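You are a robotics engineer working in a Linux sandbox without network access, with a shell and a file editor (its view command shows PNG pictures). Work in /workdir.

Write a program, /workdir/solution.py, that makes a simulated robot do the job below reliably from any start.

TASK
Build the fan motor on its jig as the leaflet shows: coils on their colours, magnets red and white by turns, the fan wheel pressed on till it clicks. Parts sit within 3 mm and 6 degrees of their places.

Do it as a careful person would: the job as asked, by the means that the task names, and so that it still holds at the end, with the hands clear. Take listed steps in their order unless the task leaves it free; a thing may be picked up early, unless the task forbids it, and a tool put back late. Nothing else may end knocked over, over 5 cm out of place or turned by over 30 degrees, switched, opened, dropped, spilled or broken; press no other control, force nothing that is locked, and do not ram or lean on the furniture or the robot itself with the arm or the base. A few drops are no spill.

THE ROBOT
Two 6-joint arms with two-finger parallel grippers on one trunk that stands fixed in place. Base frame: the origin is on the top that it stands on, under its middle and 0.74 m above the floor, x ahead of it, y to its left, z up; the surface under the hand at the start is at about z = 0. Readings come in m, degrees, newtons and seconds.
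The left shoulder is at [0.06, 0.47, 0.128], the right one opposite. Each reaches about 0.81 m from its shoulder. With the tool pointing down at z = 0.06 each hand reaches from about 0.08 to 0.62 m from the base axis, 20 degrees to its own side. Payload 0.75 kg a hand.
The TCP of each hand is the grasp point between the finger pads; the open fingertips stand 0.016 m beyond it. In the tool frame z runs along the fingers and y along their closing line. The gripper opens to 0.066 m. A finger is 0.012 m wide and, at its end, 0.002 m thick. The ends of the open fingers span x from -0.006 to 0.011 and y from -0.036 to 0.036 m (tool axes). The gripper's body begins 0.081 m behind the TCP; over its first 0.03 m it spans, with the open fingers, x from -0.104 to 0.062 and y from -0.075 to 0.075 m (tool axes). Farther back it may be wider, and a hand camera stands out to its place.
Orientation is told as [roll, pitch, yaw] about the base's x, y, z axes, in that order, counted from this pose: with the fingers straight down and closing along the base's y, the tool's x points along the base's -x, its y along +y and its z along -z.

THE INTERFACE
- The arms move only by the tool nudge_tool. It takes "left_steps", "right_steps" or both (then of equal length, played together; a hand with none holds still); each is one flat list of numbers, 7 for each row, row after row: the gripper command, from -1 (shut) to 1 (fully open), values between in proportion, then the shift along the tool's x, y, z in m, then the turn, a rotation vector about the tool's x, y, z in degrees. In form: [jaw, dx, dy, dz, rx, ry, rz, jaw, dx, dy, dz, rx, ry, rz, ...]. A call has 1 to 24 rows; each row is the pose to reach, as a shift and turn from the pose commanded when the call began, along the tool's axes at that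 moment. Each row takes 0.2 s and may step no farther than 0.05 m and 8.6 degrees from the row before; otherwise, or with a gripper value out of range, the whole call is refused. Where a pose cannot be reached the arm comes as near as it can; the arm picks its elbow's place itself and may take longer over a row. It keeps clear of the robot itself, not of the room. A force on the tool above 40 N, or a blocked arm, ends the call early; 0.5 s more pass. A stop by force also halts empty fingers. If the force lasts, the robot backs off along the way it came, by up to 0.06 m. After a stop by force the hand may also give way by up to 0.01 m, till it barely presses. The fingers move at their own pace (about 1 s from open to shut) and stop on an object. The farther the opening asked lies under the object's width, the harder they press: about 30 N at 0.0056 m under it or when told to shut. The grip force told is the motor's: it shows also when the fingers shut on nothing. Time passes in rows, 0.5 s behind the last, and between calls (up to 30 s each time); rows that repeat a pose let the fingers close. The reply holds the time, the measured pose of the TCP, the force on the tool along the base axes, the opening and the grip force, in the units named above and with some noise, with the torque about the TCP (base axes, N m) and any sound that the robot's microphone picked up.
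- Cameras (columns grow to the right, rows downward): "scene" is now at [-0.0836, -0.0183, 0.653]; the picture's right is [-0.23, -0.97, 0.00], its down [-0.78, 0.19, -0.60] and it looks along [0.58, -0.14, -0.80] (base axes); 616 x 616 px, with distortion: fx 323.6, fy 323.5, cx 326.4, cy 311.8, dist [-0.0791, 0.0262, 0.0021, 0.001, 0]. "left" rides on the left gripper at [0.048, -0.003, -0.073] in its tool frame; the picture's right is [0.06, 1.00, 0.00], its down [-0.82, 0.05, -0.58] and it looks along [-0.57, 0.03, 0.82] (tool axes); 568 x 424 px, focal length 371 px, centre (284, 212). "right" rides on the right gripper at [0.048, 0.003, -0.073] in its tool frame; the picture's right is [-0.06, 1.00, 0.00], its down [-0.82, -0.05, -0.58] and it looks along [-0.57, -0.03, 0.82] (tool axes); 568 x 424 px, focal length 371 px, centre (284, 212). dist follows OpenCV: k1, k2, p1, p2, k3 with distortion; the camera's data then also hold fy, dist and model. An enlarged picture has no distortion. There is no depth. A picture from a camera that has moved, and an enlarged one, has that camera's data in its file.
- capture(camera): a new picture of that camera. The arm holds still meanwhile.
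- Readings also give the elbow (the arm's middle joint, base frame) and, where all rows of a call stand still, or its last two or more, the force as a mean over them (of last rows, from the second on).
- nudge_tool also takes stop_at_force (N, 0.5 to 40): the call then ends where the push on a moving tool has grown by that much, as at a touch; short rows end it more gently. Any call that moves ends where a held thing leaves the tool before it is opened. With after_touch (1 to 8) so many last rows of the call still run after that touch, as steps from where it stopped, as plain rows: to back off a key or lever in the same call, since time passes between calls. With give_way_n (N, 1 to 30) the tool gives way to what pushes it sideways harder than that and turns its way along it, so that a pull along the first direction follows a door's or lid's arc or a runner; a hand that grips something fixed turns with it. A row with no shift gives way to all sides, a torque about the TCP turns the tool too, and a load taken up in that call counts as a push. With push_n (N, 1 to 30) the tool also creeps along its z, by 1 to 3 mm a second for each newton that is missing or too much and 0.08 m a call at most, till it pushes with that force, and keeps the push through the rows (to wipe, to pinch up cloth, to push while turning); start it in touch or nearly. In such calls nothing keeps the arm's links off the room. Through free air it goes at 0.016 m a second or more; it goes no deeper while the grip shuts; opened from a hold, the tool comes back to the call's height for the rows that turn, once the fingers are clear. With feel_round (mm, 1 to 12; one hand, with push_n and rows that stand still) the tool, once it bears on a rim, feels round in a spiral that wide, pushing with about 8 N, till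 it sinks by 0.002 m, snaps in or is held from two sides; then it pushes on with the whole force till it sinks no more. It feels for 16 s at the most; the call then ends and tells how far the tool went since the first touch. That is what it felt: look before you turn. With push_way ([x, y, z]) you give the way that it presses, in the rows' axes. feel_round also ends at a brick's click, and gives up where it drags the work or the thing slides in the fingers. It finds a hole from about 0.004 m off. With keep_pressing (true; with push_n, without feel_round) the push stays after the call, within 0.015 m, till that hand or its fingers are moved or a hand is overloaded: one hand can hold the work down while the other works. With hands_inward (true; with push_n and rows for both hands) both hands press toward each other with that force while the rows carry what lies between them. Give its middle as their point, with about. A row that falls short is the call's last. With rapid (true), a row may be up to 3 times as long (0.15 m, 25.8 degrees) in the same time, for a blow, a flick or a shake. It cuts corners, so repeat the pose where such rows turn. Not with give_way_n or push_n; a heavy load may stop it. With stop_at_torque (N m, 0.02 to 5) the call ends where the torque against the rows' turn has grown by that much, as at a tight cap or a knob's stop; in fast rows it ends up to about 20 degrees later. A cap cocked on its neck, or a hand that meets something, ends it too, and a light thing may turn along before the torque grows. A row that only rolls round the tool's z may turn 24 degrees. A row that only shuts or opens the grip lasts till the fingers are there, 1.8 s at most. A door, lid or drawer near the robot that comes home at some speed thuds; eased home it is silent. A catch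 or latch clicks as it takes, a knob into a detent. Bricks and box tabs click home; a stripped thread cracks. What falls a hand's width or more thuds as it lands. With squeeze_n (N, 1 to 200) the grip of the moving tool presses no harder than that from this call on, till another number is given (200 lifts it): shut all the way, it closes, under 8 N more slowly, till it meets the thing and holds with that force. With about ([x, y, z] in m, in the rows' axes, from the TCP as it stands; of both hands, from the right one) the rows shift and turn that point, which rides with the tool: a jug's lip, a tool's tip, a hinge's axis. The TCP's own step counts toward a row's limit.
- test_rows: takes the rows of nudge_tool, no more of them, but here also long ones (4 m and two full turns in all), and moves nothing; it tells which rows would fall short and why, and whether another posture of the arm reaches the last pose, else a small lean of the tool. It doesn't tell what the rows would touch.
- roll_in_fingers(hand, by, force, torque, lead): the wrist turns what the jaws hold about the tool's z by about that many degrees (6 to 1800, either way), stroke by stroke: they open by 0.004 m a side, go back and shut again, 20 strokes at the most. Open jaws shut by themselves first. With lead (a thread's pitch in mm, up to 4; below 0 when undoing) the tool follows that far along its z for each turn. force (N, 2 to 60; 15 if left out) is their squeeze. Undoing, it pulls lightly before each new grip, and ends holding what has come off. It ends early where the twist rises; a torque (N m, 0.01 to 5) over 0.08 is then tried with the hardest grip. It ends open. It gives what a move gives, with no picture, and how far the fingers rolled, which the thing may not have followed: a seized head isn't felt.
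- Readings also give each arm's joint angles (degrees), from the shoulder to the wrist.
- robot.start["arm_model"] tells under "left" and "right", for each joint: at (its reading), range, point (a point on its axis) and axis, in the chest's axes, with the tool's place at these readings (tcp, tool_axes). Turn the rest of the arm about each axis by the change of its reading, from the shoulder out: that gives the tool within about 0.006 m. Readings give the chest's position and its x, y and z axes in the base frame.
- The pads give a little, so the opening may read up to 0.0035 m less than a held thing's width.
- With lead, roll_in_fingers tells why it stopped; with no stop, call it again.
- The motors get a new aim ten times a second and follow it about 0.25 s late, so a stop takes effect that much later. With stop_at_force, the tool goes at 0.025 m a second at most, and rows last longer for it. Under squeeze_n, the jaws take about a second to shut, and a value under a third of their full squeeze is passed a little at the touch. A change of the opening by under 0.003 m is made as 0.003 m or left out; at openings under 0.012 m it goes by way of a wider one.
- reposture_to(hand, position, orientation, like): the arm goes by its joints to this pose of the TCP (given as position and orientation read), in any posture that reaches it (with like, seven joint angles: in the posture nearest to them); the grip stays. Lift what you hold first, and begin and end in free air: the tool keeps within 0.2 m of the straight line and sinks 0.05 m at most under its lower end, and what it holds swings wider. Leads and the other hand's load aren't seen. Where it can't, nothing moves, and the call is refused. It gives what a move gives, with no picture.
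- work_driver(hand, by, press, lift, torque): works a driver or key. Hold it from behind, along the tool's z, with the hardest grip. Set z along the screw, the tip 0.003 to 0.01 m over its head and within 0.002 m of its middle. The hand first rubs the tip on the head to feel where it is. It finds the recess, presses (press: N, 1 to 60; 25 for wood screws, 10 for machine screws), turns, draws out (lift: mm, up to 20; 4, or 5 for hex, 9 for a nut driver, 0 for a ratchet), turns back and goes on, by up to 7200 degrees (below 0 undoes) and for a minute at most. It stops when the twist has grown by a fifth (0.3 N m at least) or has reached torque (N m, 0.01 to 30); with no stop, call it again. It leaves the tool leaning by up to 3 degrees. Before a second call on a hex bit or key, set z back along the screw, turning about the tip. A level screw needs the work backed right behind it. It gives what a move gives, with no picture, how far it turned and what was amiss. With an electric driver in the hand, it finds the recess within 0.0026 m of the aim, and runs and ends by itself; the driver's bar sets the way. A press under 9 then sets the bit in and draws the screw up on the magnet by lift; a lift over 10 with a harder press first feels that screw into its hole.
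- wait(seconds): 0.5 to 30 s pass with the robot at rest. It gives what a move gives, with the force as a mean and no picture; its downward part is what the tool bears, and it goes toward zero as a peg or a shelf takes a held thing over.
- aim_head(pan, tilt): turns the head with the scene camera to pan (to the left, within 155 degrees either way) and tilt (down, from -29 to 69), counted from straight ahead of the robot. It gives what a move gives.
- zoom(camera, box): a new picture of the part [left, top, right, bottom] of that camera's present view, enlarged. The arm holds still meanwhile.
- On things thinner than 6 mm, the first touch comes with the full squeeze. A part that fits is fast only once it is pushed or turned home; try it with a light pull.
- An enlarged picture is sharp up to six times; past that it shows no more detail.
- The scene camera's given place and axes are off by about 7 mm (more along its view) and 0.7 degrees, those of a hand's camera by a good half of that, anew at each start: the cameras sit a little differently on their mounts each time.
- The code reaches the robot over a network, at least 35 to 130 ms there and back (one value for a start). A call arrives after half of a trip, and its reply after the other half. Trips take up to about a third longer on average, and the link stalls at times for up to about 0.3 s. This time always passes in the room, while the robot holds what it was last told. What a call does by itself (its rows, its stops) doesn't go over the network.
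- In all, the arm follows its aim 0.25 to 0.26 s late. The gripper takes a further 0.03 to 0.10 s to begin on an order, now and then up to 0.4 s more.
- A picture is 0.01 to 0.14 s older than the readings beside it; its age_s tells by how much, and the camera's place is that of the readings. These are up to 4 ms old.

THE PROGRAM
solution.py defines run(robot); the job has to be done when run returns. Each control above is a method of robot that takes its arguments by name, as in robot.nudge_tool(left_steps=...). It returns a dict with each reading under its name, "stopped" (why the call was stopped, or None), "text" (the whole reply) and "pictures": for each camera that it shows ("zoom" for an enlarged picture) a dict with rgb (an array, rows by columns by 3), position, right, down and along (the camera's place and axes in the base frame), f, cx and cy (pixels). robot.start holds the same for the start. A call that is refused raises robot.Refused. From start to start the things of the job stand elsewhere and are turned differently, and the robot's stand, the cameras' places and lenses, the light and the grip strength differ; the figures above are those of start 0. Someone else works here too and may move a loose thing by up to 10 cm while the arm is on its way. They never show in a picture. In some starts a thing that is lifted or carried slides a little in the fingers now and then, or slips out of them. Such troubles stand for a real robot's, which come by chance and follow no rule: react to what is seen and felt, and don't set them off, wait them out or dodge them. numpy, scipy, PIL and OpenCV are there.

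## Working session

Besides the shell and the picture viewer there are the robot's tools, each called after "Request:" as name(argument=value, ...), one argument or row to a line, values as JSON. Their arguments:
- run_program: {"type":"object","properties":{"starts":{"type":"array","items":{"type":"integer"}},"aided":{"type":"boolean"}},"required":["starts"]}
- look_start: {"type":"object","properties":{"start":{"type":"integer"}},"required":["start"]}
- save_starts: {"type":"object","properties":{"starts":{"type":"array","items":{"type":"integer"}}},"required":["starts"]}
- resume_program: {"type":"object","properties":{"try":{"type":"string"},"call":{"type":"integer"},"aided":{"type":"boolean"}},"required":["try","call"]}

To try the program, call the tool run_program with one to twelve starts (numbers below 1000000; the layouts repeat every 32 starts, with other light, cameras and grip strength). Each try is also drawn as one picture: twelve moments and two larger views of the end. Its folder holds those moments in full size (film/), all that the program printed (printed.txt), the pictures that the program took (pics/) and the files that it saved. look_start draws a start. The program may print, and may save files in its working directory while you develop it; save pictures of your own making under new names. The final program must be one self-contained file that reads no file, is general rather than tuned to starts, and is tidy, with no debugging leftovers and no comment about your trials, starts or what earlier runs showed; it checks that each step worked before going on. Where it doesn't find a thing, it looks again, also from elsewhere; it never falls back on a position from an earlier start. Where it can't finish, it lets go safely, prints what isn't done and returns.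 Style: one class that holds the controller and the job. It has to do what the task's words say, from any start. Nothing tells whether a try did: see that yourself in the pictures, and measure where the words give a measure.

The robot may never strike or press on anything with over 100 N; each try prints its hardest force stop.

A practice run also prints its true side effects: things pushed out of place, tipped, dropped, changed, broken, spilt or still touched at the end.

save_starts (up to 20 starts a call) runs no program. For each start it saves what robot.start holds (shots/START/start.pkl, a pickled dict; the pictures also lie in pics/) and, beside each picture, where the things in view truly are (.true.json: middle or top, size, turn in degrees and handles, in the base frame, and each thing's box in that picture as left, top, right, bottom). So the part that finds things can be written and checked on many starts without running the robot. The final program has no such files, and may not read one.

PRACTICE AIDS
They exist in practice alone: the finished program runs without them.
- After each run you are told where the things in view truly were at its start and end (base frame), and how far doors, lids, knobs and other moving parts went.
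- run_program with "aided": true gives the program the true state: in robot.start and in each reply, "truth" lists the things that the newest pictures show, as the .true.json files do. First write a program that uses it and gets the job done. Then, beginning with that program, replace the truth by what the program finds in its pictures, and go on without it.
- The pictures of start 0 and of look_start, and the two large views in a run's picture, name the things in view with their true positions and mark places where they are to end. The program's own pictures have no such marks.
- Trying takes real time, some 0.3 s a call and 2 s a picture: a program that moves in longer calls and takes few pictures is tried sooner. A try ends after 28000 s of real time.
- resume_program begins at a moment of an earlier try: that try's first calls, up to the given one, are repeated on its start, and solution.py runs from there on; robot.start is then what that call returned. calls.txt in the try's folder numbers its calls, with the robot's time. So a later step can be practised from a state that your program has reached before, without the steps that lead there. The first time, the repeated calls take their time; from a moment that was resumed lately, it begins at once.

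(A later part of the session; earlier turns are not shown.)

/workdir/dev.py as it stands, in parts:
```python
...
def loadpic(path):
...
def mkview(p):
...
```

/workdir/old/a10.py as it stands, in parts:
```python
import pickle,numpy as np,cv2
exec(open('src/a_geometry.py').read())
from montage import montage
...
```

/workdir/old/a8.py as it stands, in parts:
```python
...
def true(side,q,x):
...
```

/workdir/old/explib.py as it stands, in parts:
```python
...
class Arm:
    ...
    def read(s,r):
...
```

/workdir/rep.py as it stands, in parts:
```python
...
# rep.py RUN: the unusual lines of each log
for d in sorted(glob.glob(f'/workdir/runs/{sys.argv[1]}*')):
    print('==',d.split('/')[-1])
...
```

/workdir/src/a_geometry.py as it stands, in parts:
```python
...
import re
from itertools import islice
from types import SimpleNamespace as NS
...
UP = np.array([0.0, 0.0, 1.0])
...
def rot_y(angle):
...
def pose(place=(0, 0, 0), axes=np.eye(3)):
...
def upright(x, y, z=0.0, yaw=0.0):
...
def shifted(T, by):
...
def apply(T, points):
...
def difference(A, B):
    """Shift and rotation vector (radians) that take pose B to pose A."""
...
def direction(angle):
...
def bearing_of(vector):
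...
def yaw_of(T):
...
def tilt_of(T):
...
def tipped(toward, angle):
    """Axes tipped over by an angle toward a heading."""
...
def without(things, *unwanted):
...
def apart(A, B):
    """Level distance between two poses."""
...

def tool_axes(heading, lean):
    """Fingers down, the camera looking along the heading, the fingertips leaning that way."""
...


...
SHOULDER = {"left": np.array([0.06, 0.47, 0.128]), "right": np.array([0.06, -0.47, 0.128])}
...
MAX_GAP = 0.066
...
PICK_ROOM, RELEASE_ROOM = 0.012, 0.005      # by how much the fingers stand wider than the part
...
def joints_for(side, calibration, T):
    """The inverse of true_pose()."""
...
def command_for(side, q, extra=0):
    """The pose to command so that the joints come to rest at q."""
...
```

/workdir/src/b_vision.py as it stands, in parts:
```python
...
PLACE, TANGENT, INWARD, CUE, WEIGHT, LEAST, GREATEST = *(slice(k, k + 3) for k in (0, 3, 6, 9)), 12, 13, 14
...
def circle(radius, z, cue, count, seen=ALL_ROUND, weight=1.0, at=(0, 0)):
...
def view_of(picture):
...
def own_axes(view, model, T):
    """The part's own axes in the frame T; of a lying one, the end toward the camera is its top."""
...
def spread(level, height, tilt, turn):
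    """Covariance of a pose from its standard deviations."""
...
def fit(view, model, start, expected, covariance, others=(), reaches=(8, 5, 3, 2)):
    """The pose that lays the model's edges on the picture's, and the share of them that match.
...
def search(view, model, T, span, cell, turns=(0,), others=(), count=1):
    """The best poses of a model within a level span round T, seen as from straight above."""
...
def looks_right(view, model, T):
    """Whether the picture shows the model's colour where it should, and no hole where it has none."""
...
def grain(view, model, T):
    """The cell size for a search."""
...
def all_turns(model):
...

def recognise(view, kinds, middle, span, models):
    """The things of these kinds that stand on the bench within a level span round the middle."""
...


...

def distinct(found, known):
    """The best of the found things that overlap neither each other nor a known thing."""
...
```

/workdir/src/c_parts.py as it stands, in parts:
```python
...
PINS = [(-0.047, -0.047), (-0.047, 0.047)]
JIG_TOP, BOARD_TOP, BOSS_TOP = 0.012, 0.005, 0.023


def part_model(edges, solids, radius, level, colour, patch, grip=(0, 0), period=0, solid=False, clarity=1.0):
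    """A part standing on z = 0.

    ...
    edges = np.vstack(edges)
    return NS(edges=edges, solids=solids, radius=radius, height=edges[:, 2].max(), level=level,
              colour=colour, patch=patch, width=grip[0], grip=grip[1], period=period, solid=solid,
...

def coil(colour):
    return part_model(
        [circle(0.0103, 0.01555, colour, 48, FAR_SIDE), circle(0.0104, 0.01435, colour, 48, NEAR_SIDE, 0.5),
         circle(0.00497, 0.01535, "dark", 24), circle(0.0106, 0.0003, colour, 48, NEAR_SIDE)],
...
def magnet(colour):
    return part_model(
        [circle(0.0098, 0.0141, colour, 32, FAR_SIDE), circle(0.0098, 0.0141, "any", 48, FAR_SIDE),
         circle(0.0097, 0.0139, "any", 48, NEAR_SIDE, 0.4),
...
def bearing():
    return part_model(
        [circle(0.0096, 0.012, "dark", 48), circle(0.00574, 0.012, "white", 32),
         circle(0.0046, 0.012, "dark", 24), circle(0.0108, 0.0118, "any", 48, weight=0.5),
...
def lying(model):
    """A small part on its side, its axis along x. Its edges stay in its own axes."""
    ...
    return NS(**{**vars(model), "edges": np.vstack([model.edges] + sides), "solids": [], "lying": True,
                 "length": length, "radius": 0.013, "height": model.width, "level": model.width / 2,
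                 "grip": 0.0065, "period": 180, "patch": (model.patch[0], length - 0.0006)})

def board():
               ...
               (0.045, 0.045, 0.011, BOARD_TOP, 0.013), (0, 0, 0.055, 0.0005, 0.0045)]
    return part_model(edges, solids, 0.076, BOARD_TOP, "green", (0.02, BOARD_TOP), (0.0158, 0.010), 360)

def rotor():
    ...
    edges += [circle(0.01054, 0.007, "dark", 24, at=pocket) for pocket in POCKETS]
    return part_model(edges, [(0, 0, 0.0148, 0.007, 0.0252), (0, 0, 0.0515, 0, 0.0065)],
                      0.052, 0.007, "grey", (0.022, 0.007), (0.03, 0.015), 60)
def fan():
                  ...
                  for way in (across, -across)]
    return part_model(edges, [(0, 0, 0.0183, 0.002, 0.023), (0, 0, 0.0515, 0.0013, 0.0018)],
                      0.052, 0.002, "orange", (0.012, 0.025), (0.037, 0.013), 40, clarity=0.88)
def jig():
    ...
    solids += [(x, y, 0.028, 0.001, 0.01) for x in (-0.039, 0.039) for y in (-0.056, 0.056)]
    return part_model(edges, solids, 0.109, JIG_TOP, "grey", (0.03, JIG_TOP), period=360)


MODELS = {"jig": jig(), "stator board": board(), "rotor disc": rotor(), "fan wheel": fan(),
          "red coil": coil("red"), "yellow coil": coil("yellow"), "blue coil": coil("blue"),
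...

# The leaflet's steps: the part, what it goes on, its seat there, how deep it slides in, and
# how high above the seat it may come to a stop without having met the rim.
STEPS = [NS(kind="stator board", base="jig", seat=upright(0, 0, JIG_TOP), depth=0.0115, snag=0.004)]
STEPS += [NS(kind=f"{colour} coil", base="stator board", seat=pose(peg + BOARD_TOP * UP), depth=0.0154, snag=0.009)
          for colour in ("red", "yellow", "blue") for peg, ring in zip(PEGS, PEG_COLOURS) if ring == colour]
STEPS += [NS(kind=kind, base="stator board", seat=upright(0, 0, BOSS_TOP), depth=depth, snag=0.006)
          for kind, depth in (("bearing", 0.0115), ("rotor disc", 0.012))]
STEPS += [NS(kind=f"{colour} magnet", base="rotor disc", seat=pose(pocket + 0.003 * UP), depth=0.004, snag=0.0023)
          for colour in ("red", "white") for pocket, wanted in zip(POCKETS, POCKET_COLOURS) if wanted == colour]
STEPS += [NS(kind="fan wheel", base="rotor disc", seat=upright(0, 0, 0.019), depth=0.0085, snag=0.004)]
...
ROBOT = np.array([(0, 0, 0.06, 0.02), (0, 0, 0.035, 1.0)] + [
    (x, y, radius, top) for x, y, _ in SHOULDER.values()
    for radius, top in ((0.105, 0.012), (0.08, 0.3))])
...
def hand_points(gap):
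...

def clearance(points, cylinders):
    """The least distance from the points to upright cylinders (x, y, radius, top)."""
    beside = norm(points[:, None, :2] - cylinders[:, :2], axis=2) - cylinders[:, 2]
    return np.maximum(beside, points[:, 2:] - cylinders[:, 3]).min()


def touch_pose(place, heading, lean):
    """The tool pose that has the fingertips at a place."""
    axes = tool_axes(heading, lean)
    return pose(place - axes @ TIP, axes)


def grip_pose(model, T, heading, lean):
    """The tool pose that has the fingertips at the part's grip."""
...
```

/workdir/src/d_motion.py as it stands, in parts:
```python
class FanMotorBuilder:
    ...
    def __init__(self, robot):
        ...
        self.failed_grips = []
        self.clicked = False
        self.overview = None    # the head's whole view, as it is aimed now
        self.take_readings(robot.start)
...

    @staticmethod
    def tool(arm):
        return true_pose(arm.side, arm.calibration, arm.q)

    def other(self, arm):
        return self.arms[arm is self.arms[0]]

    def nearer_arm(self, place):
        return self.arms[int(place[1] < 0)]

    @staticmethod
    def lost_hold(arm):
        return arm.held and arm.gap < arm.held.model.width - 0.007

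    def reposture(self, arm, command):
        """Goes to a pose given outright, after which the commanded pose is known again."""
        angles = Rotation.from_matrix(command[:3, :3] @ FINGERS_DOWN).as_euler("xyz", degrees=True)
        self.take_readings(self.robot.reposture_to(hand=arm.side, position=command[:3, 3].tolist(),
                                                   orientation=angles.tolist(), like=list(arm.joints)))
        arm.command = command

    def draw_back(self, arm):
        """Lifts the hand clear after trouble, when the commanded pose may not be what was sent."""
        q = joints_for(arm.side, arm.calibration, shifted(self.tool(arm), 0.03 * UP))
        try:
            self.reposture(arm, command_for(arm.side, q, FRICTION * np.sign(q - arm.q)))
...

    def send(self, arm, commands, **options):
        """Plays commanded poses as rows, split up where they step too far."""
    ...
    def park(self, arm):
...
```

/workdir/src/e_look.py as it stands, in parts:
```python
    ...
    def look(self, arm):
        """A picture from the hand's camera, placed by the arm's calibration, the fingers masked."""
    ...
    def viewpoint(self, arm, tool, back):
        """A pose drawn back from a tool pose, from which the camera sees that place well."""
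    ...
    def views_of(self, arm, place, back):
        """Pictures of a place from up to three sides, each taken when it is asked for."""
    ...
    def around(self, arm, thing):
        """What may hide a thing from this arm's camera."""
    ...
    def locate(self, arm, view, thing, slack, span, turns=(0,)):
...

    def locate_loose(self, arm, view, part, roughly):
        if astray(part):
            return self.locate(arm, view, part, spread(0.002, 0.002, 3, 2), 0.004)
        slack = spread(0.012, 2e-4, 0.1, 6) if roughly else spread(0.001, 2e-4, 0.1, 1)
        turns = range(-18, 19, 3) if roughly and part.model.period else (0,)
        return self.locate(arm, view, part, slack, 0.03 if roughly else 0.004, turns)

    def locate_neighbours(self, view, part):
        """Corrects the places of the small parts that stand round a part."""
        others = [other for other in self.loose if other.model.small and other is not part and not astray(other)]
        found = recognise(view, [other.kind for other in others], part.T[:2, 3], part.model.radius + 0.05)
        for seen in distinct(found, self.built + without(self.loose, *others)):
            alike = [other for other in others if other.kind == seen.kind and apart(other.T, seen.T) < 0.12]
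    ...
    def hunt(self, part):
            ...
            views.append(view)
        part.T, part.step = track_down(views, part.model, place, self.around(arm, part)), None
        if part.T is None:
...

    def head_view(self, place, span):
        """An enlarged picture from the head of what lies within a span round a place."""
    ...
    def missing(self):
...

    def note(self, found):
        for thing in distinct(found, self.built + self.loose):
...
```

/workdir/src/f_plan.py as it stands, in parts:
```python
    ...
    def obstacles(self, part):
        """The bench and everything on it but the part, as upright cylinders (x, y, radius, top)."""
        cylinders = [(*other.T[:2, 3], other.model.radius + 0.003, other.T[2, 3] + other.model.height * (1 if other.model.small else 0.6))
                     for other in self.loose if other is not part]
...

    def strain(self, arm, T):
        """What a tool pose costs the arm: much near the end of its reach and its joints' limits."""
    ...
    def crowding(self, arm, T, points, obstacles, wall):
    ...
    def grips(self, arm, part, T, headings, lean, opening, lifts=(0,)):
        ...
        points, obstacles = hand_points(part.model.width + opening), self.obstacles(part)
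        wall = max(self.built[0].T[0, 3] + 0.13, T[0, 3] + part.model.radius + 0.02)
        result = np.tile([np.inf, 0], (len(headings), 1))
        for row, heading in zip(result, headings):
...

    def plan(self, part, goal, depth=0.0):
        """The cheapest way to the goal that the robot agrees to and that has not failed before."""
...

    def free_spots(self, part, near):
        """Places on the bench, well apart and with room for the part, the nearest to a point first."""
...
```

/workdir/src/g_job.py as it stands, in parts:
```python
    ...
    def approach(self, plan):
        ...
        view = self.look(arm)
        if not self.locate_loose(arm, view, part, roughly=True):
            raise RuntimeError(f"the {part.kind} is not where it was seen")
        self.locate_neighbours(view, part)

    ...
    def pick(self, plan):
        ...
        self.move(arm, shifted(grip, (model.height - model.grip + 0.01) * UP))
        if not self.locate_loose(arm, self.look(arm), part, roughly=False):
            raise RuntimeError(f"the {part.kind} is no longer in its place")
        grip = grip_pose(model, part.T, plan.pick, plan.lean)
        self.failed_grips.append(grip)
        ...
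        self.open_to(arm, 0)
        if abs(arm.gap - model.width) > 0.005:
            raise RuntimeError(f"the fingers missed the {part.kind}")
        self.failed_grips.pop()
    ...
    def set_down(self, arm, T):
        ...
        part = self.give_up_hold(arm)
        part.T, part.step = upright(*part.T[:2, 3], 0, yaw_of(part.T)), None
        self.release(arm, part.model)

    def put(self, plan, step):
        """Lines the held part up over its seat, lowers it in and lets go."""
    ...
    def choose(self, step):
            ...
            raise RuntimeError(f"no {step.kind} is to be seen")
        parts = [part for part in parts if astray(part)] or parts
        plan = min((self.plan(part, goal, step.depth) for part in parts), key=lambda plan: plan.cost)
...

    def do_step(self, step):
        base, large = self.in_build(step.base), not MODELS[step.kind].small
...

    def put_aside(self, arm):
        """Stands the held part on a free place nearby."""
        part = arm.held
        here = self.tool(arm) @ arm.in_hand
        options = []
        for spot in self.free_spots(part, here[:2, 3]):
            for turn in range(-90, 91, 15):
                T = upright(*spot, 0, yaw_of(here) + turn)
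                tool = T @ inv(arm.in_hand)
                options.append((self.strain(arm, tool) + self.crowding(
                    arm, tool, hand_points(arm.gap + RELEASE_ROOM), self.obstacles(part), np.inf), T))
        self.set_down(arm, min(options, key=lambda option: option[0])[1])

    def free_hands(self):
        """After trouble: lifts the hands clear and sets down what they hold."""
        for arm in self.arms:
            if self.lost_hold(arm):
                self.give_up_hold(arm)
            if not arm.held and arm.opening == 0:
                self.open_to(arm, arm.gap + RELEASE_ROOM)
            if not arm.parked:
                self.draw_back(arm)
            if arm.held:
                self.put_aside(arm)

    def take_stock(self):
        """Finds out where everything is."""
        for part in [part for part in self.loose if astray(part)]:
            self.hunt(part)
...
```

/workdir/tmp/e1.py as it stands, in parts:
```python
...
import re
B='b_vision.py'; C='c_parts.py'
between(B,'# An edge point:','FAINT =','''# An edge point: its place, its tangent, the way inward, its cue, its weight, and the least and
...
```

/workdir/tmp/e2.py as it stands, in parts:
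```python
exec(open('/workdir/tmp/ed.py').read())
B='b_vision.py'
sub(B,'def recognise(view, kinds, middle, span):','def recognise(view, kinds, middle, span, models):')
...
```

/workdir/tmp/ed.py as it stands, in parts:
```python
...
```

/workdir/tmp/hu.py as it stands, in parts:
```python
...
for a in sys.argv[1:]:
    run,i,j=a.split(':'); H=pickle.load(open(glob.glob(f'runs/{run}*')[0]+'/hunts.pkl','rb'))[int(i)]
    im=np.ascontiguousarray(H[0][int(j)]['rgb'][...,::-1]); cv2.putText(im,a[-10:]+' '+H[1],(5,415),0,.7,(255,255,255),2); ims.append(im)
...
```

View /workdir/tmp/m.png

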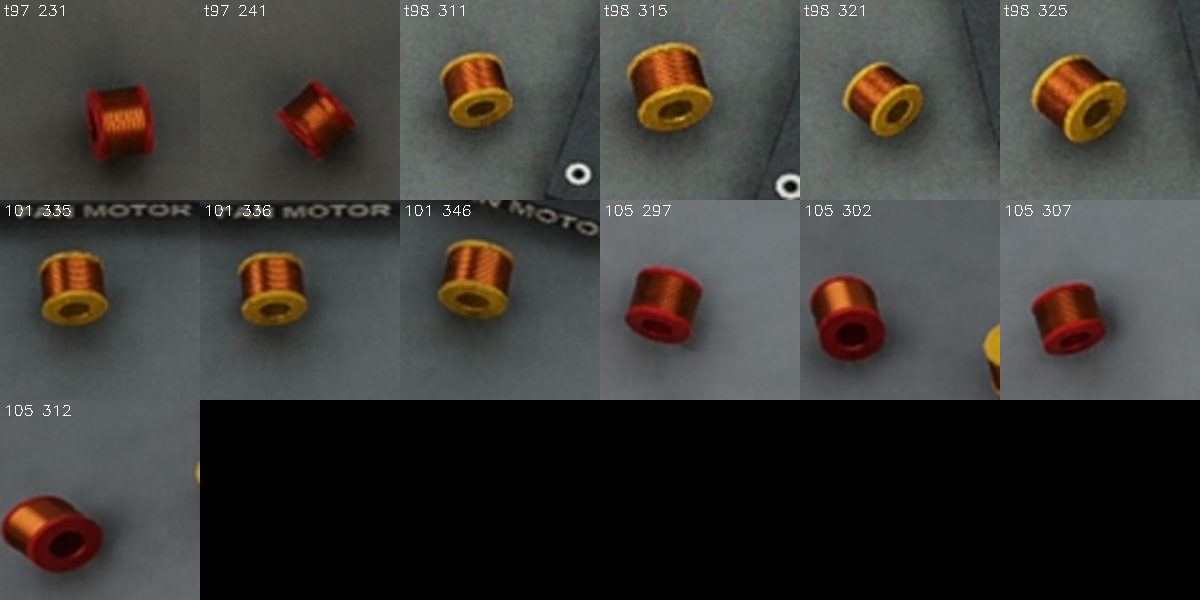

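```bash
cd /workdir && cat tmp/conf.py; python3 - <<'EOF'
import json,glob
for s in range(12):
    T=json.load(open(glob.glob(f'shots/{s}/pics/*scene.true.json')[0])); T=T if isinstance(T,list) else T.get('things',T)
    print(s,[(t['name'],t['centre'],t.get('size'),t.get('yaw')) for t in T if not any(k in t['name'] for k in('coil','magnet','bearing','rotor','fan wheel','board'))])
EOF
ls runs/027_start64 runs/027_start64/pics | head -30; cat runs/026_start36/calls.txt | head -3; ls runs/026_start36
```

```text
exec(open('/workdir/dev.py').read())
import re,collections
small=[k for k in MODELS if MODELS[k].small]; R=collections.defaultdict(list); F=collections.defaultdict(list); crops=collections.defaultdict(list)
def bright(v,T,radii,z):
    P=apply(T,np.vstack([circle(r,z,'any',24)[:,PLACE] for r in radii])); return np.median(sample(v.image,project(v,P)[None])[0].max(1))
for d in sorted(glob.glob('runs/02[567]_*')):
    l=next((l for l in open(d+'/log.txt') if 'survey' in l),'')
    things=[(k,int(x)/1e3,int(y)/1e3) for k,x,y in re.findall(r"\('([a-z ]+)', '\[(-?\d+) (-?\d+)\]'",l)]
    if d.endswith('73'): things=[('red coil',x,y) if x==.074 else (k,x,y) for k,x,y in things]
    views=[mkview(loadpic(f)) for f in sorted(glob.glob(d+'/pics/0*_zoom.png'))[:8] if int(f[-12:-9])<15]
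    for k,x,y in things:
        if k not in small: continue
        vs=[v for v in views if in_picture(v,[(x+a,y+b,0) for a in(-.02,.02) for b in(-.02,.02)]).all()]
        if not vs: continue
        v=vs[0]; mer={}
        for k2 in small:
            m=MODELS[k2]; h=search(v,m,upright(x,y),.008,.001)[0]; r=fit(v,m,h.T,h.T,spread(0.005, 0.004, 1, 5), reaches=(6, 4, 3, 2))
            if h.score>.25 and r.score>.45 and looks_right(v,m,r.T):
                mer[k2]=h.score+r.score; F[k,k2].append((bright(v,r.T,(.001,.002,.003),m.height),bright(v,r.T,(.0078,),m.height),bright(v,r.T,(.02,),0),r.score))
        for k2 in mer: R[k,k2].append(mer.get(k,0)-mer[k2] if k2!=k else mer[k])
        if k not in mer: print('unseen',d,k,x,y)
        c=project(v,(x,y,.008)).astype(int)+50; crops[k].append(cv2.resize(cv2.copyMakeBorder(v.rgb[...,::-1],50,50,50,50,0)[c[1]-25:c[1]+25,c[0]-25:c[0]+25],(100,100),interpolation=cv2.INTER_CUBIC))
for k in sorted(R):
    a=np.array(F[k]); print(k,len(R[k]),'margin/merit min',np.sort(R[k])[:3],'core/ring',np.percentile(a[:,0]/a[:,1],[0,5,95,100]),'ring/bench',np.percentile(a[:,1]/a[:,2],[0,100]),'score',np.percentile(a[:,3],[0,5,100]))
montage([c for k in('red coil','red magnet','white magnet','bearing') for c in crops[k][::max(1,len(crops[k])//12)][:12]],12,'tmp/m.png',1)
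0 []
1 []
2 []
3 []
4 []
5 []
6 []
7 []
8 []
9 []
10 []
11 []
runs/027_start64:
calls.txt
film
film.png
hover.pkl
log.pkl
log.txt
pics
printed.txt
solution.py
states.pkl

runs/027_start64/pics:
000_left.json
000_left.png
000_right.json
000_right.png
000_scene.json
000_scene.png
004_scene.json
004_scene.png
005_zoom.json
005_zoom.png
006_zoom.json
006_zoom.png
007_zoom.json
007_zoom.png
008_zoom.json
008_zoom.png
010_zoom.json
1 2.0 s reposture_to
2 3.7 s reposture_to
3 4.9 s aim_head
calls.txt
film
film.png
log.pkl
log.txt
pics
printed.txt
solution.py
states.pkl
```

```bash
cd /workdir && python3 - <<'EOF'
import json,glob
T=json.load(open(glob.glob(f'shots/0/pics/*scene.true.json')[0])); print(type(T), str(T)[:300])
EOF
cat > tmp/fp.py <<'EOF'
exec(open('/workdir/dev.py').read())
import re,collections
tiles=[(x,y) for x in (.14,.44) for y in (-.45,-.15,.15,.45)]
out=[]
for d in sorted(glob.glob('runs/02[78]_*'))[int(sys.argv[1])::2]:
    l=next((l for l in open(d+'/log.txt') if 'survey' in l),'')
    things=[(k,int(x)/1e3,int(y)/1e3) for k,x,y in re.findall(r"\('([a-z ]+)', '\[(-?\d+) (-?\d+)\]'",l)]
    fs=[f for f in sorted(glob.glob(d+'/pics/0*_zoom.png'))[:8] if int(f[-12:-9])<15]
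    if len(fs)<8: continue
    F=[]
    for f,mid in zip(fs,tiles):
        v=mkview(loadpic(f)); F+=recognise(v,list(MODELS),mid,.2,MODELS)+recognise(v,list(MODELS),mid,.2,LYING)
    for x in distinct(F,[]):
        near=[k for k,a,b in things if norm(x.T[:2,3]-(a,b))<.015]
        out.append((d[5:],x.kind,x.model.lying,x.merit,near,x.T[:2,3],things[0][1:]))
    print(d,flush=True)
pickle.dump(out,open(f'tmp/fp{sys.argv[1]}.pkl','wb'))
EOF
export OMP_NUM_THREADS=1; (python3 tmp/fp.py 0 >/dev/null & python3 tmp/fp.py 1 > /dev/null; wait); python3 - <<'EOF'
import pickle,collections,numpy as np
O=pickle.load(open('/workdir/tmp/fp0.pkl','rb'))+pickle.load(open('/workdir/tmp/fp1.pkl','rb'))
print(len({o[0] for o in O}),'runs')
D=collections.defaultdict(list)
for o in O: D[o[1],o[2],'true' if o[1] in o[4] and not o[2] else 'onpart' if o[4] else 'false'].append(o)
for k in sorted(D):
    m=np.sort([o[3] for o in D[k]]); P=np.array([o[5] for o in D[k]])
    print(k,len(m),'min',m[:3].round(2),'max',m[-3:].round(2),'x %.2f..%.2f y %.2f..%.2f'%(P[:,0].min(),P[:,0].max(),P[:,1].min(),P[:,1].max()))
for o in O:
    if not o[4] and 0<o[5][0]<.5: print(o[0],o[1],o[2],round(float(o[3]),2),o[5].round(3),o[6])
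EOF
```

```text
<class 'dict'> {'time_s': 0.0, 'things': [{'name': 'stator board', 'centre': [0.17, -0.012, 0.017], 'size': [0.112, 0.112, 0.034], 'yaw': 92.0, 'tilt': 0, 'foot_top_z': [0.0, 0.035], 'box': [264, 374, 328, 438]}, {'name': 'red coil', 'centre': [0.341, 0.045, 0.008], 'size': [0.021, 0.02, 0.016], 'yaw': -57.0, 'til
20 runs
('bearing', False, 'false') 19 min [0.83 0.84 0.88] max [1.01 1.01 1.06] x 0.58..0.63 y -0.33..0.14
('bearing', False, 'true') 20 min [1.44 1.54 1.54] max [1.65 1.66 1.7 ] x 0.02..0.48 y -0.24..0.58
('bearing', True, 'false') 18 min [0.94 0.95 0.96] max [1.06 1.11 1.13] x 0.57..0.64 y -0.56..0.51
('blue coil', False, 'true') 60 min [1.22 1.34 1.37] max [1.79 1.79 1.82] x 0.07..0.50 y 0.08..0.57
('blue coil', True, 'false') 9 min [1.1  1.11 1.12] max [1.15 1.18 1.2 ] x 0.60..0.64 y -0.58..0.54
('fan wheel', False, 'true') 20 min [1.68 1.71 1.72] max [1.82 1.83 1.83] x 0.30..0.47 y -0.29..-0.03
('jig', False, 'true') 20 min [1.21 1.27 1.32] max [1.6  1.62 1.64] x 0.29..0.36 y -0.10..0.10
('red coil', False, 'onpart') 1 min [1.89] max [1.89] x 0.07..0.07 y 0.16..0.16
('red coil', False, 'true') 59 min [1.69 1.74 1.76] max [1.9 1.9 1.9] x 0.06..0.49 y 0.02..0.51
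('red magnet', False, 'false') 2 min [1.17 1.9 ] max [1.17 1.9 ] x 0.31..0.64 y -0.23..0.17
('red magnet', False, 'true') 59 min [1.78 1.87 1.88] max [1.93 1.93 1.93] x 0.06..0.49 y -0.45..-0.10
('rotor disc', False, 'true') 20 min [1.45 1.5  1.51] max [1.64 1.65 1.66] x 0.09..0.54 y -0.49..0.02
('stator board', False, 'true') 20 min [1.46 1.54 1.54] max [1.68 1.68 1.71] x 0.13..0.50 y -0.01..0.24
('white magnet', False, 'false') 26 min [0.83 0.87 0.93] max [1.12 1.17 1.18] x 0.12..0.64 y -0.63..0.53
('white magnet', False, 'true') 60 min [1.66 1.69 1.75] max [1.95 1.95 1.95] x 0.05..0.49 y -0.57..-0.17
('white magnet', True, 'false') 65 min [0.95 0.96 0.98] max [1.36 1.36 1.37] x -0.06..0.64 y -0.62..0.62
('yellow coil', False, 'true') 60 min [1.8  1.83 1.84] max [1.92 1.92 1.93] x 0.06..0.48 y 0.06..0.54
027_start68 white magnet True 1.07 [ 0.014 -0.042] (0.342, -0.098)
028_start96 white magnet False 1.18 [ 0.12  -0.056] (0.342, -0.095)
027_start73 red magnet False 1.9 [ 0.306 -0.234] (0.342, 0.003)
028_start101 white magnet True 0.95 [ 0.039 -0.589] (0.348, 0.008)
028_start105 white magnet True 0.96 [ 0.033 -0.572] (0.335, 0.012)
028_start99 white magnet True 1.33 [0.339 0.161] (0.288, -0.047)
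```

```bash
cd /workdir && cat > tmp/e3.py <<'EOF'
exec(open('/workdir/tmp/ed.py').read())
A='a_geometry.py';B='b_vision.py';C='c_parts.py';D='d_motion.py';E='e_look.py';F='f_plan.py';G='g_job.py'
sub(A,'from itertools import islice','from itertools import islice, product')
sub(A,'''def tool_axes(''','''def clearance(points, cylinders):
    """The least distance from the points to upright cylinders (x, y, radius, top)."""
    beside = norm(points[:, None, :2] - cylinders[:, :2], axis=2) - cylinders[:, 2]
    return np.maximum(beside, points[:, 2:] - cylinders[:, 3]).min()


def cylinders_of(things):
    """The bench and the solid bodies of the things, as upright cylinders (x, y, radius, top)."""
    return np.array([(0, 0, 1, -0.003)] + [(*apply(thing.T, (x, y, 0))[:2], radius, thing.T[2, 3] + top)
                                           for thing in things for x, y, radius, _, top in thing.model.solids])


def tool_axes(''')
between(C,'def clearance(','def touch_pose','')
between(B,'def recognise(','def distinct(','''def recognise(view, models, middle, span):
    """The things of these shapes that rest on the bench within a level span round the middle."""
    found = []
    for model in models:
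        turns = (-4, 0, 4) if model.kind == "jig" else all_turns(model)
        for hit in search(view, model, upright(*middle), span, 0.001 if model.small else 0.0025, turns,
                          count=8 if model.small else 1):
            if hit.score > 0.25:
                result = fit(view, model, hit.T, hit.T, spread(0.005, 0.004, 1, 5), reaches=(6, 4, 3, 2))
                if result.score > 0.55 and looks_right(view, model, result.T):
                    found.append(thing_at(upright(*hit.T[:2, 3], 0, yaw_of(result.T)), model,
                                          result.score + hit.score))
    return found


def cross_check(views, model, T, covariance, others):
    """Fits a pose to one view after the other; its merit is 0 unless two of them can see it."""
    found, scores = NS(T=T, covariance=covariance), []
    for view in views:
        found = fit(view, model, found.T, found.T, found.covariance + spread(0.0015, 0.001, 1, 1),
                    others, (10, 7, 5, 3, 2))
        scores += [found.score] * bool(found.count)
        if not scores or scores[0] < 0.5:
            return thing_at(T, model)
    return thing_at(found.T, model, np.mean(scores) * (len(scores) >= min(2, len(views))))


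def track_down(views, kind, place, others):
    """The part near a place, at any height and in any stance, that suits all the views best; or None."""
    tilt = 25 if MODELS[kind].small else 12
    stances = [(model, np.eye(3)) for model in SHAPES if model.kind == kind]
    stances += [(MODELS[kind], tipped(toward, tilt)) for toward in range(0, 360, 72)]
    candidates = []
    for view, (model, axes), height in product(views, stances, (0.003, 0.018, 0.034)):
        start = pose((*place[:2], height), axes)
        for hit in search(view, model, start, 0.08, grain(view, model, start), all_turns(model), others,
                          5 if model.small else 1):
            found = cross_check([view] + without(views, view), model, hit.T,
                                spread(0.008, 0.008, tilt / 2, 5), others)
            core = np.vstack([circle(model.patch[0], share * model.length, "any", 12) for share in (0.2, 0.8)])
            core = apply(found.T @ own_axes(view, model, found.T), core[:, PLACE])
            if (found.merit > 0.55 and clearance(core, cylinders_of(others)) > -0.001
                    and looks_right(view, model, found.T)):
                candidates.append(found)
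    return max(candidates, key=lambda found: found.merit, default=None)


''')
sub(B,'def recognise(','''def thing_at(T, model, merit=0.0):
    """step: the step whose seat it was put in; lost: it may no longer be at T."""
    return NS(T=T, model=model, kind=model.kind, merit=merit, step=None, lost=False)


def astray(part):
    """Whether a part may be anywhere but upright on the bench."""
    return part.lost or part.model.lying or part.T[2, 3] > 0.004 or tilt_of(part.T) > 5


def recognise(''')
# models carry their kind
sub(C,'def part_model(edges, solids, radius, level, colour, patch, grip=(0, 0), period=0, solid=False, clarity=1.0):',
 'def part_model(kind, edges, solids, radius, level, colour, patch, grip=(0, 0), period=0, solid=False,\n               clarity=1.0):')
between(C,'    return NS(edges=edges, solids=solids','def coil','''    height = edges[:, 2].max()
    return NS(kind=kind, edges=edges, solids=solids, radius=radius, height=height, length=height, level=level,
              colour=colour, patch=patch, width=grip[0], grip=grip[1], period=period, solid=solid,
              clarity=clarity, small=radius < 0.02, lying=False)


''')
sub(C,'''        [circle(0.0103,''','''        f"{colour} coil",
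        [circle(0.0103,''')
sub(C,'''        [circle(0.0098, 0.0141, colour''','''        f"{colour} magnet",
        [circle(0.0098, 0.0141, colour''')
sub(C,'''        [circle(0.0096,''','''        "bearing",
        [circle(0.0096,''')
sub(C,'part_model(edges, solids, 0.076, BOARD_TOP, "green", (0.02, BOARD_TOP), (0.0158','part_model("stator board", edges, solids, 0.076, BOARD_TOP, "green", (0.02, BOARD_TOP),\n                      (0.0158')
sub(C,'part_model(edges, [(0, 0, 0.0148','part_model("rotor disc", edges, [(0, 0, 0.0148')
sub(C,'part_model(edges, [(0, 0, 0.0183','part_model("fan wheel", edges, [(0, 0, 0.0183')
sub(C,'part_model(edges, solids, 0.109','part_model("jig", edges, solids, 0.109')
sub(C,'''"length": length, "radius": 0.013, "height": model.width, "level": model.width / 2,
                 "grip": 0.0065, "period": 180,''','''"radius": 0.013, "height": model.width, "level": model.width / 2, "grip": 0.0065,
                 "period": 180,''')
between(C,'MODELS = {','# The leaflet','''MODELS = {model.kind: model for model in (jig(), board(), coil("red"), coil("yellow"), coil("blue"), bearing(),
                                          rotor(), magnet("red"), magnet("white"), fan())}
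SHAPES = [*MODELS.values(), *(lying(model) for model in MODELS.values() if model.small)]
TIPPED_UP = pose(0.007 * UP, rot_y(65))     # from here a part that lay drops onto its end

''')
# motion
sub(D,'''        self.clicked = False
''','''        self.fallen = False     # whether a part may have fallen on its side
        self.clicked = False
''')
between(D,'    @staticmethod\n    def rows(','    def send(','''    @staticmethod
    def rows(arm, commands):
        """The rows for commanded poses; their turns run on past half a turn without a jump."""
        rows, last = [], np.zeros(3)
        for command in commands:
            step = difference(inv(arm.command) @ command, np.eye(4))
            turn = np.degrees(step[3:])
            other_way = turn * (1 - 360 / max(norm(turn), 1))
            last = turn if norm(turn - last) < max(norm(other_way - last), 90) else other_way
            rows += [2 * arm.opening / MAX_GAP - 1, *step[:3].tolist(), *last.tolist()]
        return {f"{arm.side}_steps": rows}

    def in_reach(self, arm, path):
        """Asks the robot whether it would go through these true poses, if need be with the arms parked."""
        for to_park in (None, self.other(arm), arm):
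            if to_park:
                self.park(to_park)
            stations = [arm.q] + [joints_for(arm.side, arm.calibration, T) for T in path]
            commands = [command_for(arm.side, q, arm.bias) for start, end in zip(stations, stations[1:])
                        for q in np.linspace(start, end, 7)[1:]]
            if "fall short" not in self.robot.test_rows(**self.rows(arm, commands))["text"]:
                return True
        return False

''')
# looking
between(E,'    def locate_loose(','    def locate_neighbours','''    def locate_loose(self, arm, view, part, roughly):
        level, span, turn = (0.012, 0.03, 6) if roughly else (0.001, 0.004, 1)
        height, tilt = (0.002, 3) if astray(part) else (2e-4, 0.1)
        turns = range(-18, 19, 3) if roughly and part.model.period else (0,)
        part.lost = not self.locate(arm, view, part, spread(level, height, tilt, turn), span, turns)
        if part.lost:
            raise RuntimeError(f"the {part.kind} is not where it was seen")

''')
sub(E,'''        found = recognise(view, [other.kind for other in others], part.T[:2, 3], part.model.radius + 0.05)
''','''        models = [MODELS[kind] for kind in {other.kind for other in others}]
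        found = recognise(view, models, part.T[:2, 3], part.model.radius + 0.05)
''')
between(E,'        part.T, part.step = track_down','    def head_view','''        self.loose, self.fallen = without(self.loose, part), True
        found = track_down(views, part.kind, place, self.around(arm, part))
        if found:
            self.loose.append(found)

''')
between(E,'    def note(',None,'''    def sought(self):
        return [model for model in SHAPES if model.kind in self.missing() and (self.fallen or not model.lying)]

    def note(self, found):
        """Takes the best of the found things for the missing ones; not those on the leaflet or the robot."""
        found = [thing for thing in found
                 if thing.T[0, 3] < BENCH_DEPTH and clearance(thing.T[None, :3, 3], ROBOT) > 0]
        for thing in distinct(found, self.built + self.loose):
            if thing.kind in self.missing():
                (self.built if thing.kind == "jig" else self.loose).append(thing)

    def survey(self):
        """Finds the jig and all that rests on the bench anew, from the head."""
        for arm in self.arms:
            self.park(arm)
        strays, self.loose = list(filter(astray, self.loose)), []
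        for pan in (0, 20, -20):
            if self.missing():
                self.robot.aim_head(pan=pan, tilt=62)
                self.overview = view_of(self.robot.capture(camera="scene")["pictures"]["scene"])
                self.note([thing for x, y in product((0.14, 0.44), (-0.45, -0.15, 0.15, 0.45))
                           for thing in recognise(self.head_view((x, y, 0), 0.23), self.sought(), (x, y), 0.2)])
        for stray in strays:    # the hand has seen these better than the head
            self.loose = [part for part in self.loose if part.kind != stray.kind or apart(part.T, stray.T) > 0.03]
            if stray.kind in self.missing():
                self.loose.append(stray)

    def comb(self, kind):
        """Searches with the hands for a part that the head doesn't see: on the jig, then on the bench."""
        self.hunt(thing_at(shifted(self.built[0].T, JIG_TOP * UP), MODELS[kind]))
        for row, y in enumerate(np.arange(0.6, -0.61, -0.15)):
            for x in (0.08, 0.27, 0.46)[::-1 if row % 2 else 1]:
                if any(part.kind == kind for part in self.loose):
                    return
                place = np.array([x, y, 0])
                for view in islice(self.views_of(self.nearer_arm(place), place, 0.14), 1):
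                    self.note(recognise(view, self.sought(), place[:2], 0.16))
''')
sub(C,'JIG_TOP, BOARD_TOP, BOSS_TOP = 0.012, 0.005, 0.023\n','JIG_TOP, BOARD_TOP, BOSS_TOP = 0.012, 0.005, 0.023\nBENCH_DEPTH = 0.57      # what seems to lie farther ahead is printed on the leaflet\n')
# planning
between(F,'        cylinders = [(*other.T','    def strain','''        rims = [(*other.T[:2, 3], other.model.radius + 0.0025,
                 other.T[2, 3] + other.model.height * (1 if other.model.small else 0.6) - 0.001)
                for other in without(self.loose, part)]
        return np.vstack([cylinders_of(without(self.built + self.loose, part)), *rims]) + (0, 0, 0.0005, 0.001)

''')
between(F,'    def plan(','    def free_spots','''    def best_of(self, ways):
        """The cheapest of the ways that the robot agrees to and that has not failed before."""
        for way in sorted((way for way in ways if way.cost < np.inf), key=lambda way: way.cost)[:40]:
            grip = grip_pose(way.part.model, way.part.T, way.pick, way.lean)
            if any(norm(difference(grip, T) * (30, 30, 30, 2, 2, 2)) < 0.5 for T in self.failed_grips):
                continue
            margin = 0.012 * direction(bearing_of(SHOULDER[way.arm.side] - grip[:3, 3])) - 0.008 * UP
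            if self.in_reach(way.arm, [self.viewpoint(way.arm, grip, 0.06), shifted(grip, margin)]):
                return way
        return NS(cost=np.inf)

    def plan(self, part, goal, depth=0.0):
        return self.best_of(self.ways(part, part.T, goal, depth))

''')
# job
sub(G,'''        if not self.locate_loose(arm, view, part, roughly=True):
            raise RuntimeError(f"the {part.kind} is not where it was seen")
''','''        self.locate_loose(arm, view, part, roughly=True)
''')
sub(G,'''        if not self.locate_loose(arm, self.look(arm), part, roughly=False):
            raise RuntimeError(f"the {part.kind} is no longer in its place")
''','''        self.locate_loose(arm, self.look(arm), part, roughly=False)
''')
sub(G,'''        if abs(arm.gap - model.width) > 0.005:
            raise''','''        part.lost = abs(arm.gap - model.width) > 0.005
        if part.lost:
            raise''')
sub(G,'''        part.T, part.step = upright(*part.T[:2, 3], 0, yaw_of(part.T)), None
''','''        part.T, part.model, part.step = upright(*part.T[:2, 3], 0, yaw_of(part.T)), MODELS[part.kind], None
''')
between(G,'    def put_aside(','    def free_hands','')
sub(G,'''    def put(self''','''    def put_aside(self, arm):
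        """Stands the held part on a free place nearby."""
        part, here = arm.held, self.tool(arm) @ arm.in_hand
        points, obstacles, options = hand_points(arm.gap + RELEASE_ROOM), self.obstacles(part), []
        for (rank, spot), turn in product(enumerate(self.free_spots(part, here[:2, 3])), range(-180, 180, 15)):
            T = upright(*spot, 0, yaw_of(here) + turn) @ (TIPPED_UP if part.model.lying else np.eye(4))
            tool = T @ inv(arm.in_hand)
            options.append(NS(T=T, cost=self.strain(arm, tool) + 0.3 * rank + abs(turn) / 180
                              + self.crowding(arm, tool, points, obstacles, self.wall(T, part))))
        self.set_down(arm, min(options, key=lambda option: option.cost).T)

    def stand_up(self, part):
        """Grips a lying part across its barrel, tips it up by the wrist and sets it down."""
        headings = yaw_of(part.T) + np.array([0, 180])
        plan = self.best_of(
            NS(cost=cost + abs(lean - 35) / 5, arm=arm, part=part, lean=lean, pick=heading)
            for arm, lean in product(self.arms, (35, 28, 42))
            for heading, cost in zip(headings, self.grips(arm, part, part.T, headings, lean, PICK_ROOM)[0]))
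        if plan.cost == np.inf:
            raise RuntimeError(f"no hand gets at the lying {part.kind}")
        part.T = part.T @ upright(0, 0, yaw=plan.pick - yaw_of(part.T))
        self.approach(plan)
        plan.pick = yaw_of(part.T)
        self.pick(plan)
        self.put_aside(plan.arm)

    def put(self''')
between(G,'        parts = [part for part in parts if astray(part)] or parts','    def do_step','''        parts = list(filter(astray, parts))[:1] or parts
        if parts[0].model.lying:
            self.stand_up(parts[0])
        plan = min((self.plan(part, goal, step.depth) for part in parts), key=lambda plan: plan.cost)
        if plan.cost > 12:
            part = plan.part if plan.cost < np.inf else parts[0]
            stop = self.stopover(part, goal, step.depth)
            first = self.plan(part, stop.T) if stop.cost < plan.cost - 5 else NS(cost=np.inf)
            if first.cost < np.inf:
                first = self.reach_for(first, stop.T)
                self.pick(first)
                self.set_down(first.arm, upright(*stop.T[:2, 3], 0, yaw_of(part.T) + first.place - first.pick))
                plan = self.plan(part, goal, step.depth)
        if plan.cost == np.inf:
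            raise RuntimeError(f"no hand gets the {step.kind} to its place")
        return plan

''')
sub(G,"for part in [part for part in self.loose if astray(part)]:","for part in list(filter(astray, self.loose)):")
sub(F,'''        wall = max(self.built[0].T[0, 3] + 0.13, T[0, 3] + part.model.radius + 0.02)
''','''        wall = self.wall(T, part)
''')
sub(F,'''    def strain(''','''    def wall(self, T, part):
        """How far ahead the bench is sure to be free of the leaflet, with a part standing at T."""
        return max(self.built[0].T[0, 3] + 0.13, T[0, 3] + part.model.radius + 0.02)

    def strain(''')
EOF
python3 tmp/e3.py && ./build.sh && cat > tmp/th.py <<'EOF'
exec(open('/workdir/dev.py').read())
import re
for d in sorted(glob.glob(f'runs/{sys.argv[1]}*')):
    if not os.path.exists(d+'/hunts.pkl'): continue
    H=pickle.load(open(d+'/hunts.pkl','rb')); L=[l for l in open(d+'/log.txt') if 'TRUTH' in l or 'HUNTED' in l]
    for i,(vs,kind,place,others) in enumerate(H):
        views=[NS(**v,image=cv2.GaussianBlur(v['rgb'].astype(np.float32),(0,0),.7)) for v in vs]; t=time.time()
        f=track_down(views,kind,place,[NS(model=MODELS[k],T=T) for k,T in others])
        call=vs[-1]['call']; tl=[l for l in L if abs(int(l.split()[0][1:])-call)<=1]
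        tr=[(eval(a),b) for l in tl if 'TRUTH' in l for a,b in re.findall(r'\((\[.*?\]), (\d+)\)',l)]
        tr=sorted(tr,key=lambda a:norm(np.subtract(a[0][:2],place[:2] if f is None else f.T[:2,3])))[:1]
        print(d[5:],i,kind,len(views),place[:2]*1e3,'->',f and (f.T[:3,3]*1e3,'lying' if f.model.lying else '',int(tilt_of(f.T)),round(float(f.merit),2)),tr,'t%.0f'%(time.time()-t),flush=True)
EOF
export OMP_NUM_THREADS=1; (python3 tmp/th.py 028_start9 > tmp/o1 2>&1 & python3 tmp/th.py 028_start10 > tmp/o2 2>&1; wait); cat tmp/o1 tmp/o2
```

```text
1521 solution.py
028_start96 0 yellow coil 3 [ 278.86  132.10] -> (array([268.43, 193.10,  -0.59]), '', 0, 1.0) [([0.266, 0.189, 0.008], '0')] t4
028_start96 1 red magnet 3 [ 264.21 -217.13] -> (array([ 217.94, -254.98,   -0.17]), '', 1, 0.97) [([0.214, -0.259, 0.007], '0')] t10
028_start97 0 red coil 3 [ 286.72   86.89] -> None [([0.158, 0.036, 0.01], '90')] t6
028_start98 0 red coil 3 [ 370.84  221.32] -> None [([0.367, 0.321, 0.008], '180')] t3
028_start98 1 yellow coil 3 [ 323.36   40.54] -> None [([0.303, 0.118, 0.01], '90')] t9
028_start98 2 yellow coil 3 [ 269.14  174.41] -> (array([ 300.98,  127.44,    1.15]), 'lying', 6, 0.83) [([0.303, 0.118, 0.01], '90')] t7
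028_start99 0 blue coil 3 [ 177.19   74.31] -> None [([0.086, 0.083, 0.008], '180')] t7
028_start99 1 blue coil 3 [ 334.93  170.36] -> (array([ 380.61,  193.78,    1.63]), '', 1, 0.97) [([0.384, 0.189, 0.008], '180')] t5
028_start99 2 bearing 3 [208.30 -46.68] -> (array([158.34, -49.55,  -0.25]), '', 3, 1.08) [([0.161, -0.053, 0.006], '0')] t9
028_start99 3 rotor disc 3 [ 181.26 -176.81] -> (array([ 162.40, -232.06,   -0.46]), '', 0, 0.91) [([0.164, -0.235, 0.014], '0')] t9
028_start99 4 red magnet 3 [ 330.60 -321.08] -> (array([ 338.29, -377.78,   -0.07]), '', 1, 0.99) [([0.165, -0.331, 0.007], '0')] t4
028_start99 5 fan wheel 3 [287.39 -45.82] -> None [] t4
028_start100 0 red coil 3 [355.08 -69.92] -> (array([370.29,  53.48,  -0.57]), '', 0, 0.98) [([0.372, 0.056, 0.008], '0')] t7
028_start100 1 yellow coil 3 [ 152.33  204.47] -> (array([ 120.76,  252.36,    1.33]), '', 0, 0.99) [([0.119, 0.255, 0.008], '0')] t4
028_start100 2 yellow coil 3 [ 238.06   80.89] -> (array([ 219.82,  133.62,    1.27]), '', 0, 0.99) [([0.22, 0.138, 0.008], '180')] t5
028_start100 3 rotor disc 3 [ 423.29 -242.91] -> (array([ 455.58, -297.38,   -0.72]), '', 0, 0.94) [([0.458, -0.294, 0.014], '0')] t10
028_start100 4 red magnet 3 [ 218.24 -275.62] -> (array([ 185.31, -328.39,    0.57]), '', 3, 0.98) [([0.188, -0.326, 0.007], '0')] t4
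028_start100 5 red magnet 3 [ 260.55 -198.52] -> (array([ 229.87, -248.64,    1.34]), '', 3, 0.96) [([0.233, -0.246, 0.007], '0')] t8
028_start100 6 fan wheel 3 [ 338.07 -159.45] -> (array([ 339.13, -231.70,    6.27]), '', 7, 0.97) [] t5
028_start101 0 yellow coil 3 [317.29 -17.62] -> (array([247.93,  15.71,  -1.24]), 'lying', 6, 0.83) [([0.24, 0.01, 0.01], '90')] t10
028_start101 1 yellow coil 3 [ 340.59   41.76] -> None [([0.24, 0.01, 0.01], '90')] t8
028_start101 2 yellow coil 3 [382.59  -2.16] -> None [([0.24, 0.01, 0.01], '90')] t7
028_start102 0 yellow coil 3 [ 309.62   39.43] -> (array([329.95,  76.11,  -0.05]), '', 0, 0.98) [([0.329, 0.071, 0.008], '0')] t8
028_start102 1 red magnet 3 [ 237.17 -129.84] -> (array([ 223.76, -162.61,    0.08]), '', 1, 0.97) [([0.22, -0.167, 0.007], '0')] t7
028_start105 0 stator board 3 [ 335.88   13.58] -> (array([ 269.33,   67.27,   16.52]), '', 17, 0.98) [([0.27, 0.057, 0.034], '18')] t20
028_start105 1 red coil 3 [ 252.18   43.13] -> None [([0.196, 0.067, 0.01], '90')] t4
028_start105 2 red coil 3 [ 426.88  351.46] -> (array([463.72, 442.59,  -0.62]), 'lying', 5, 0.93) [([0.474, 0.43, 0.01], '90')] t4
```

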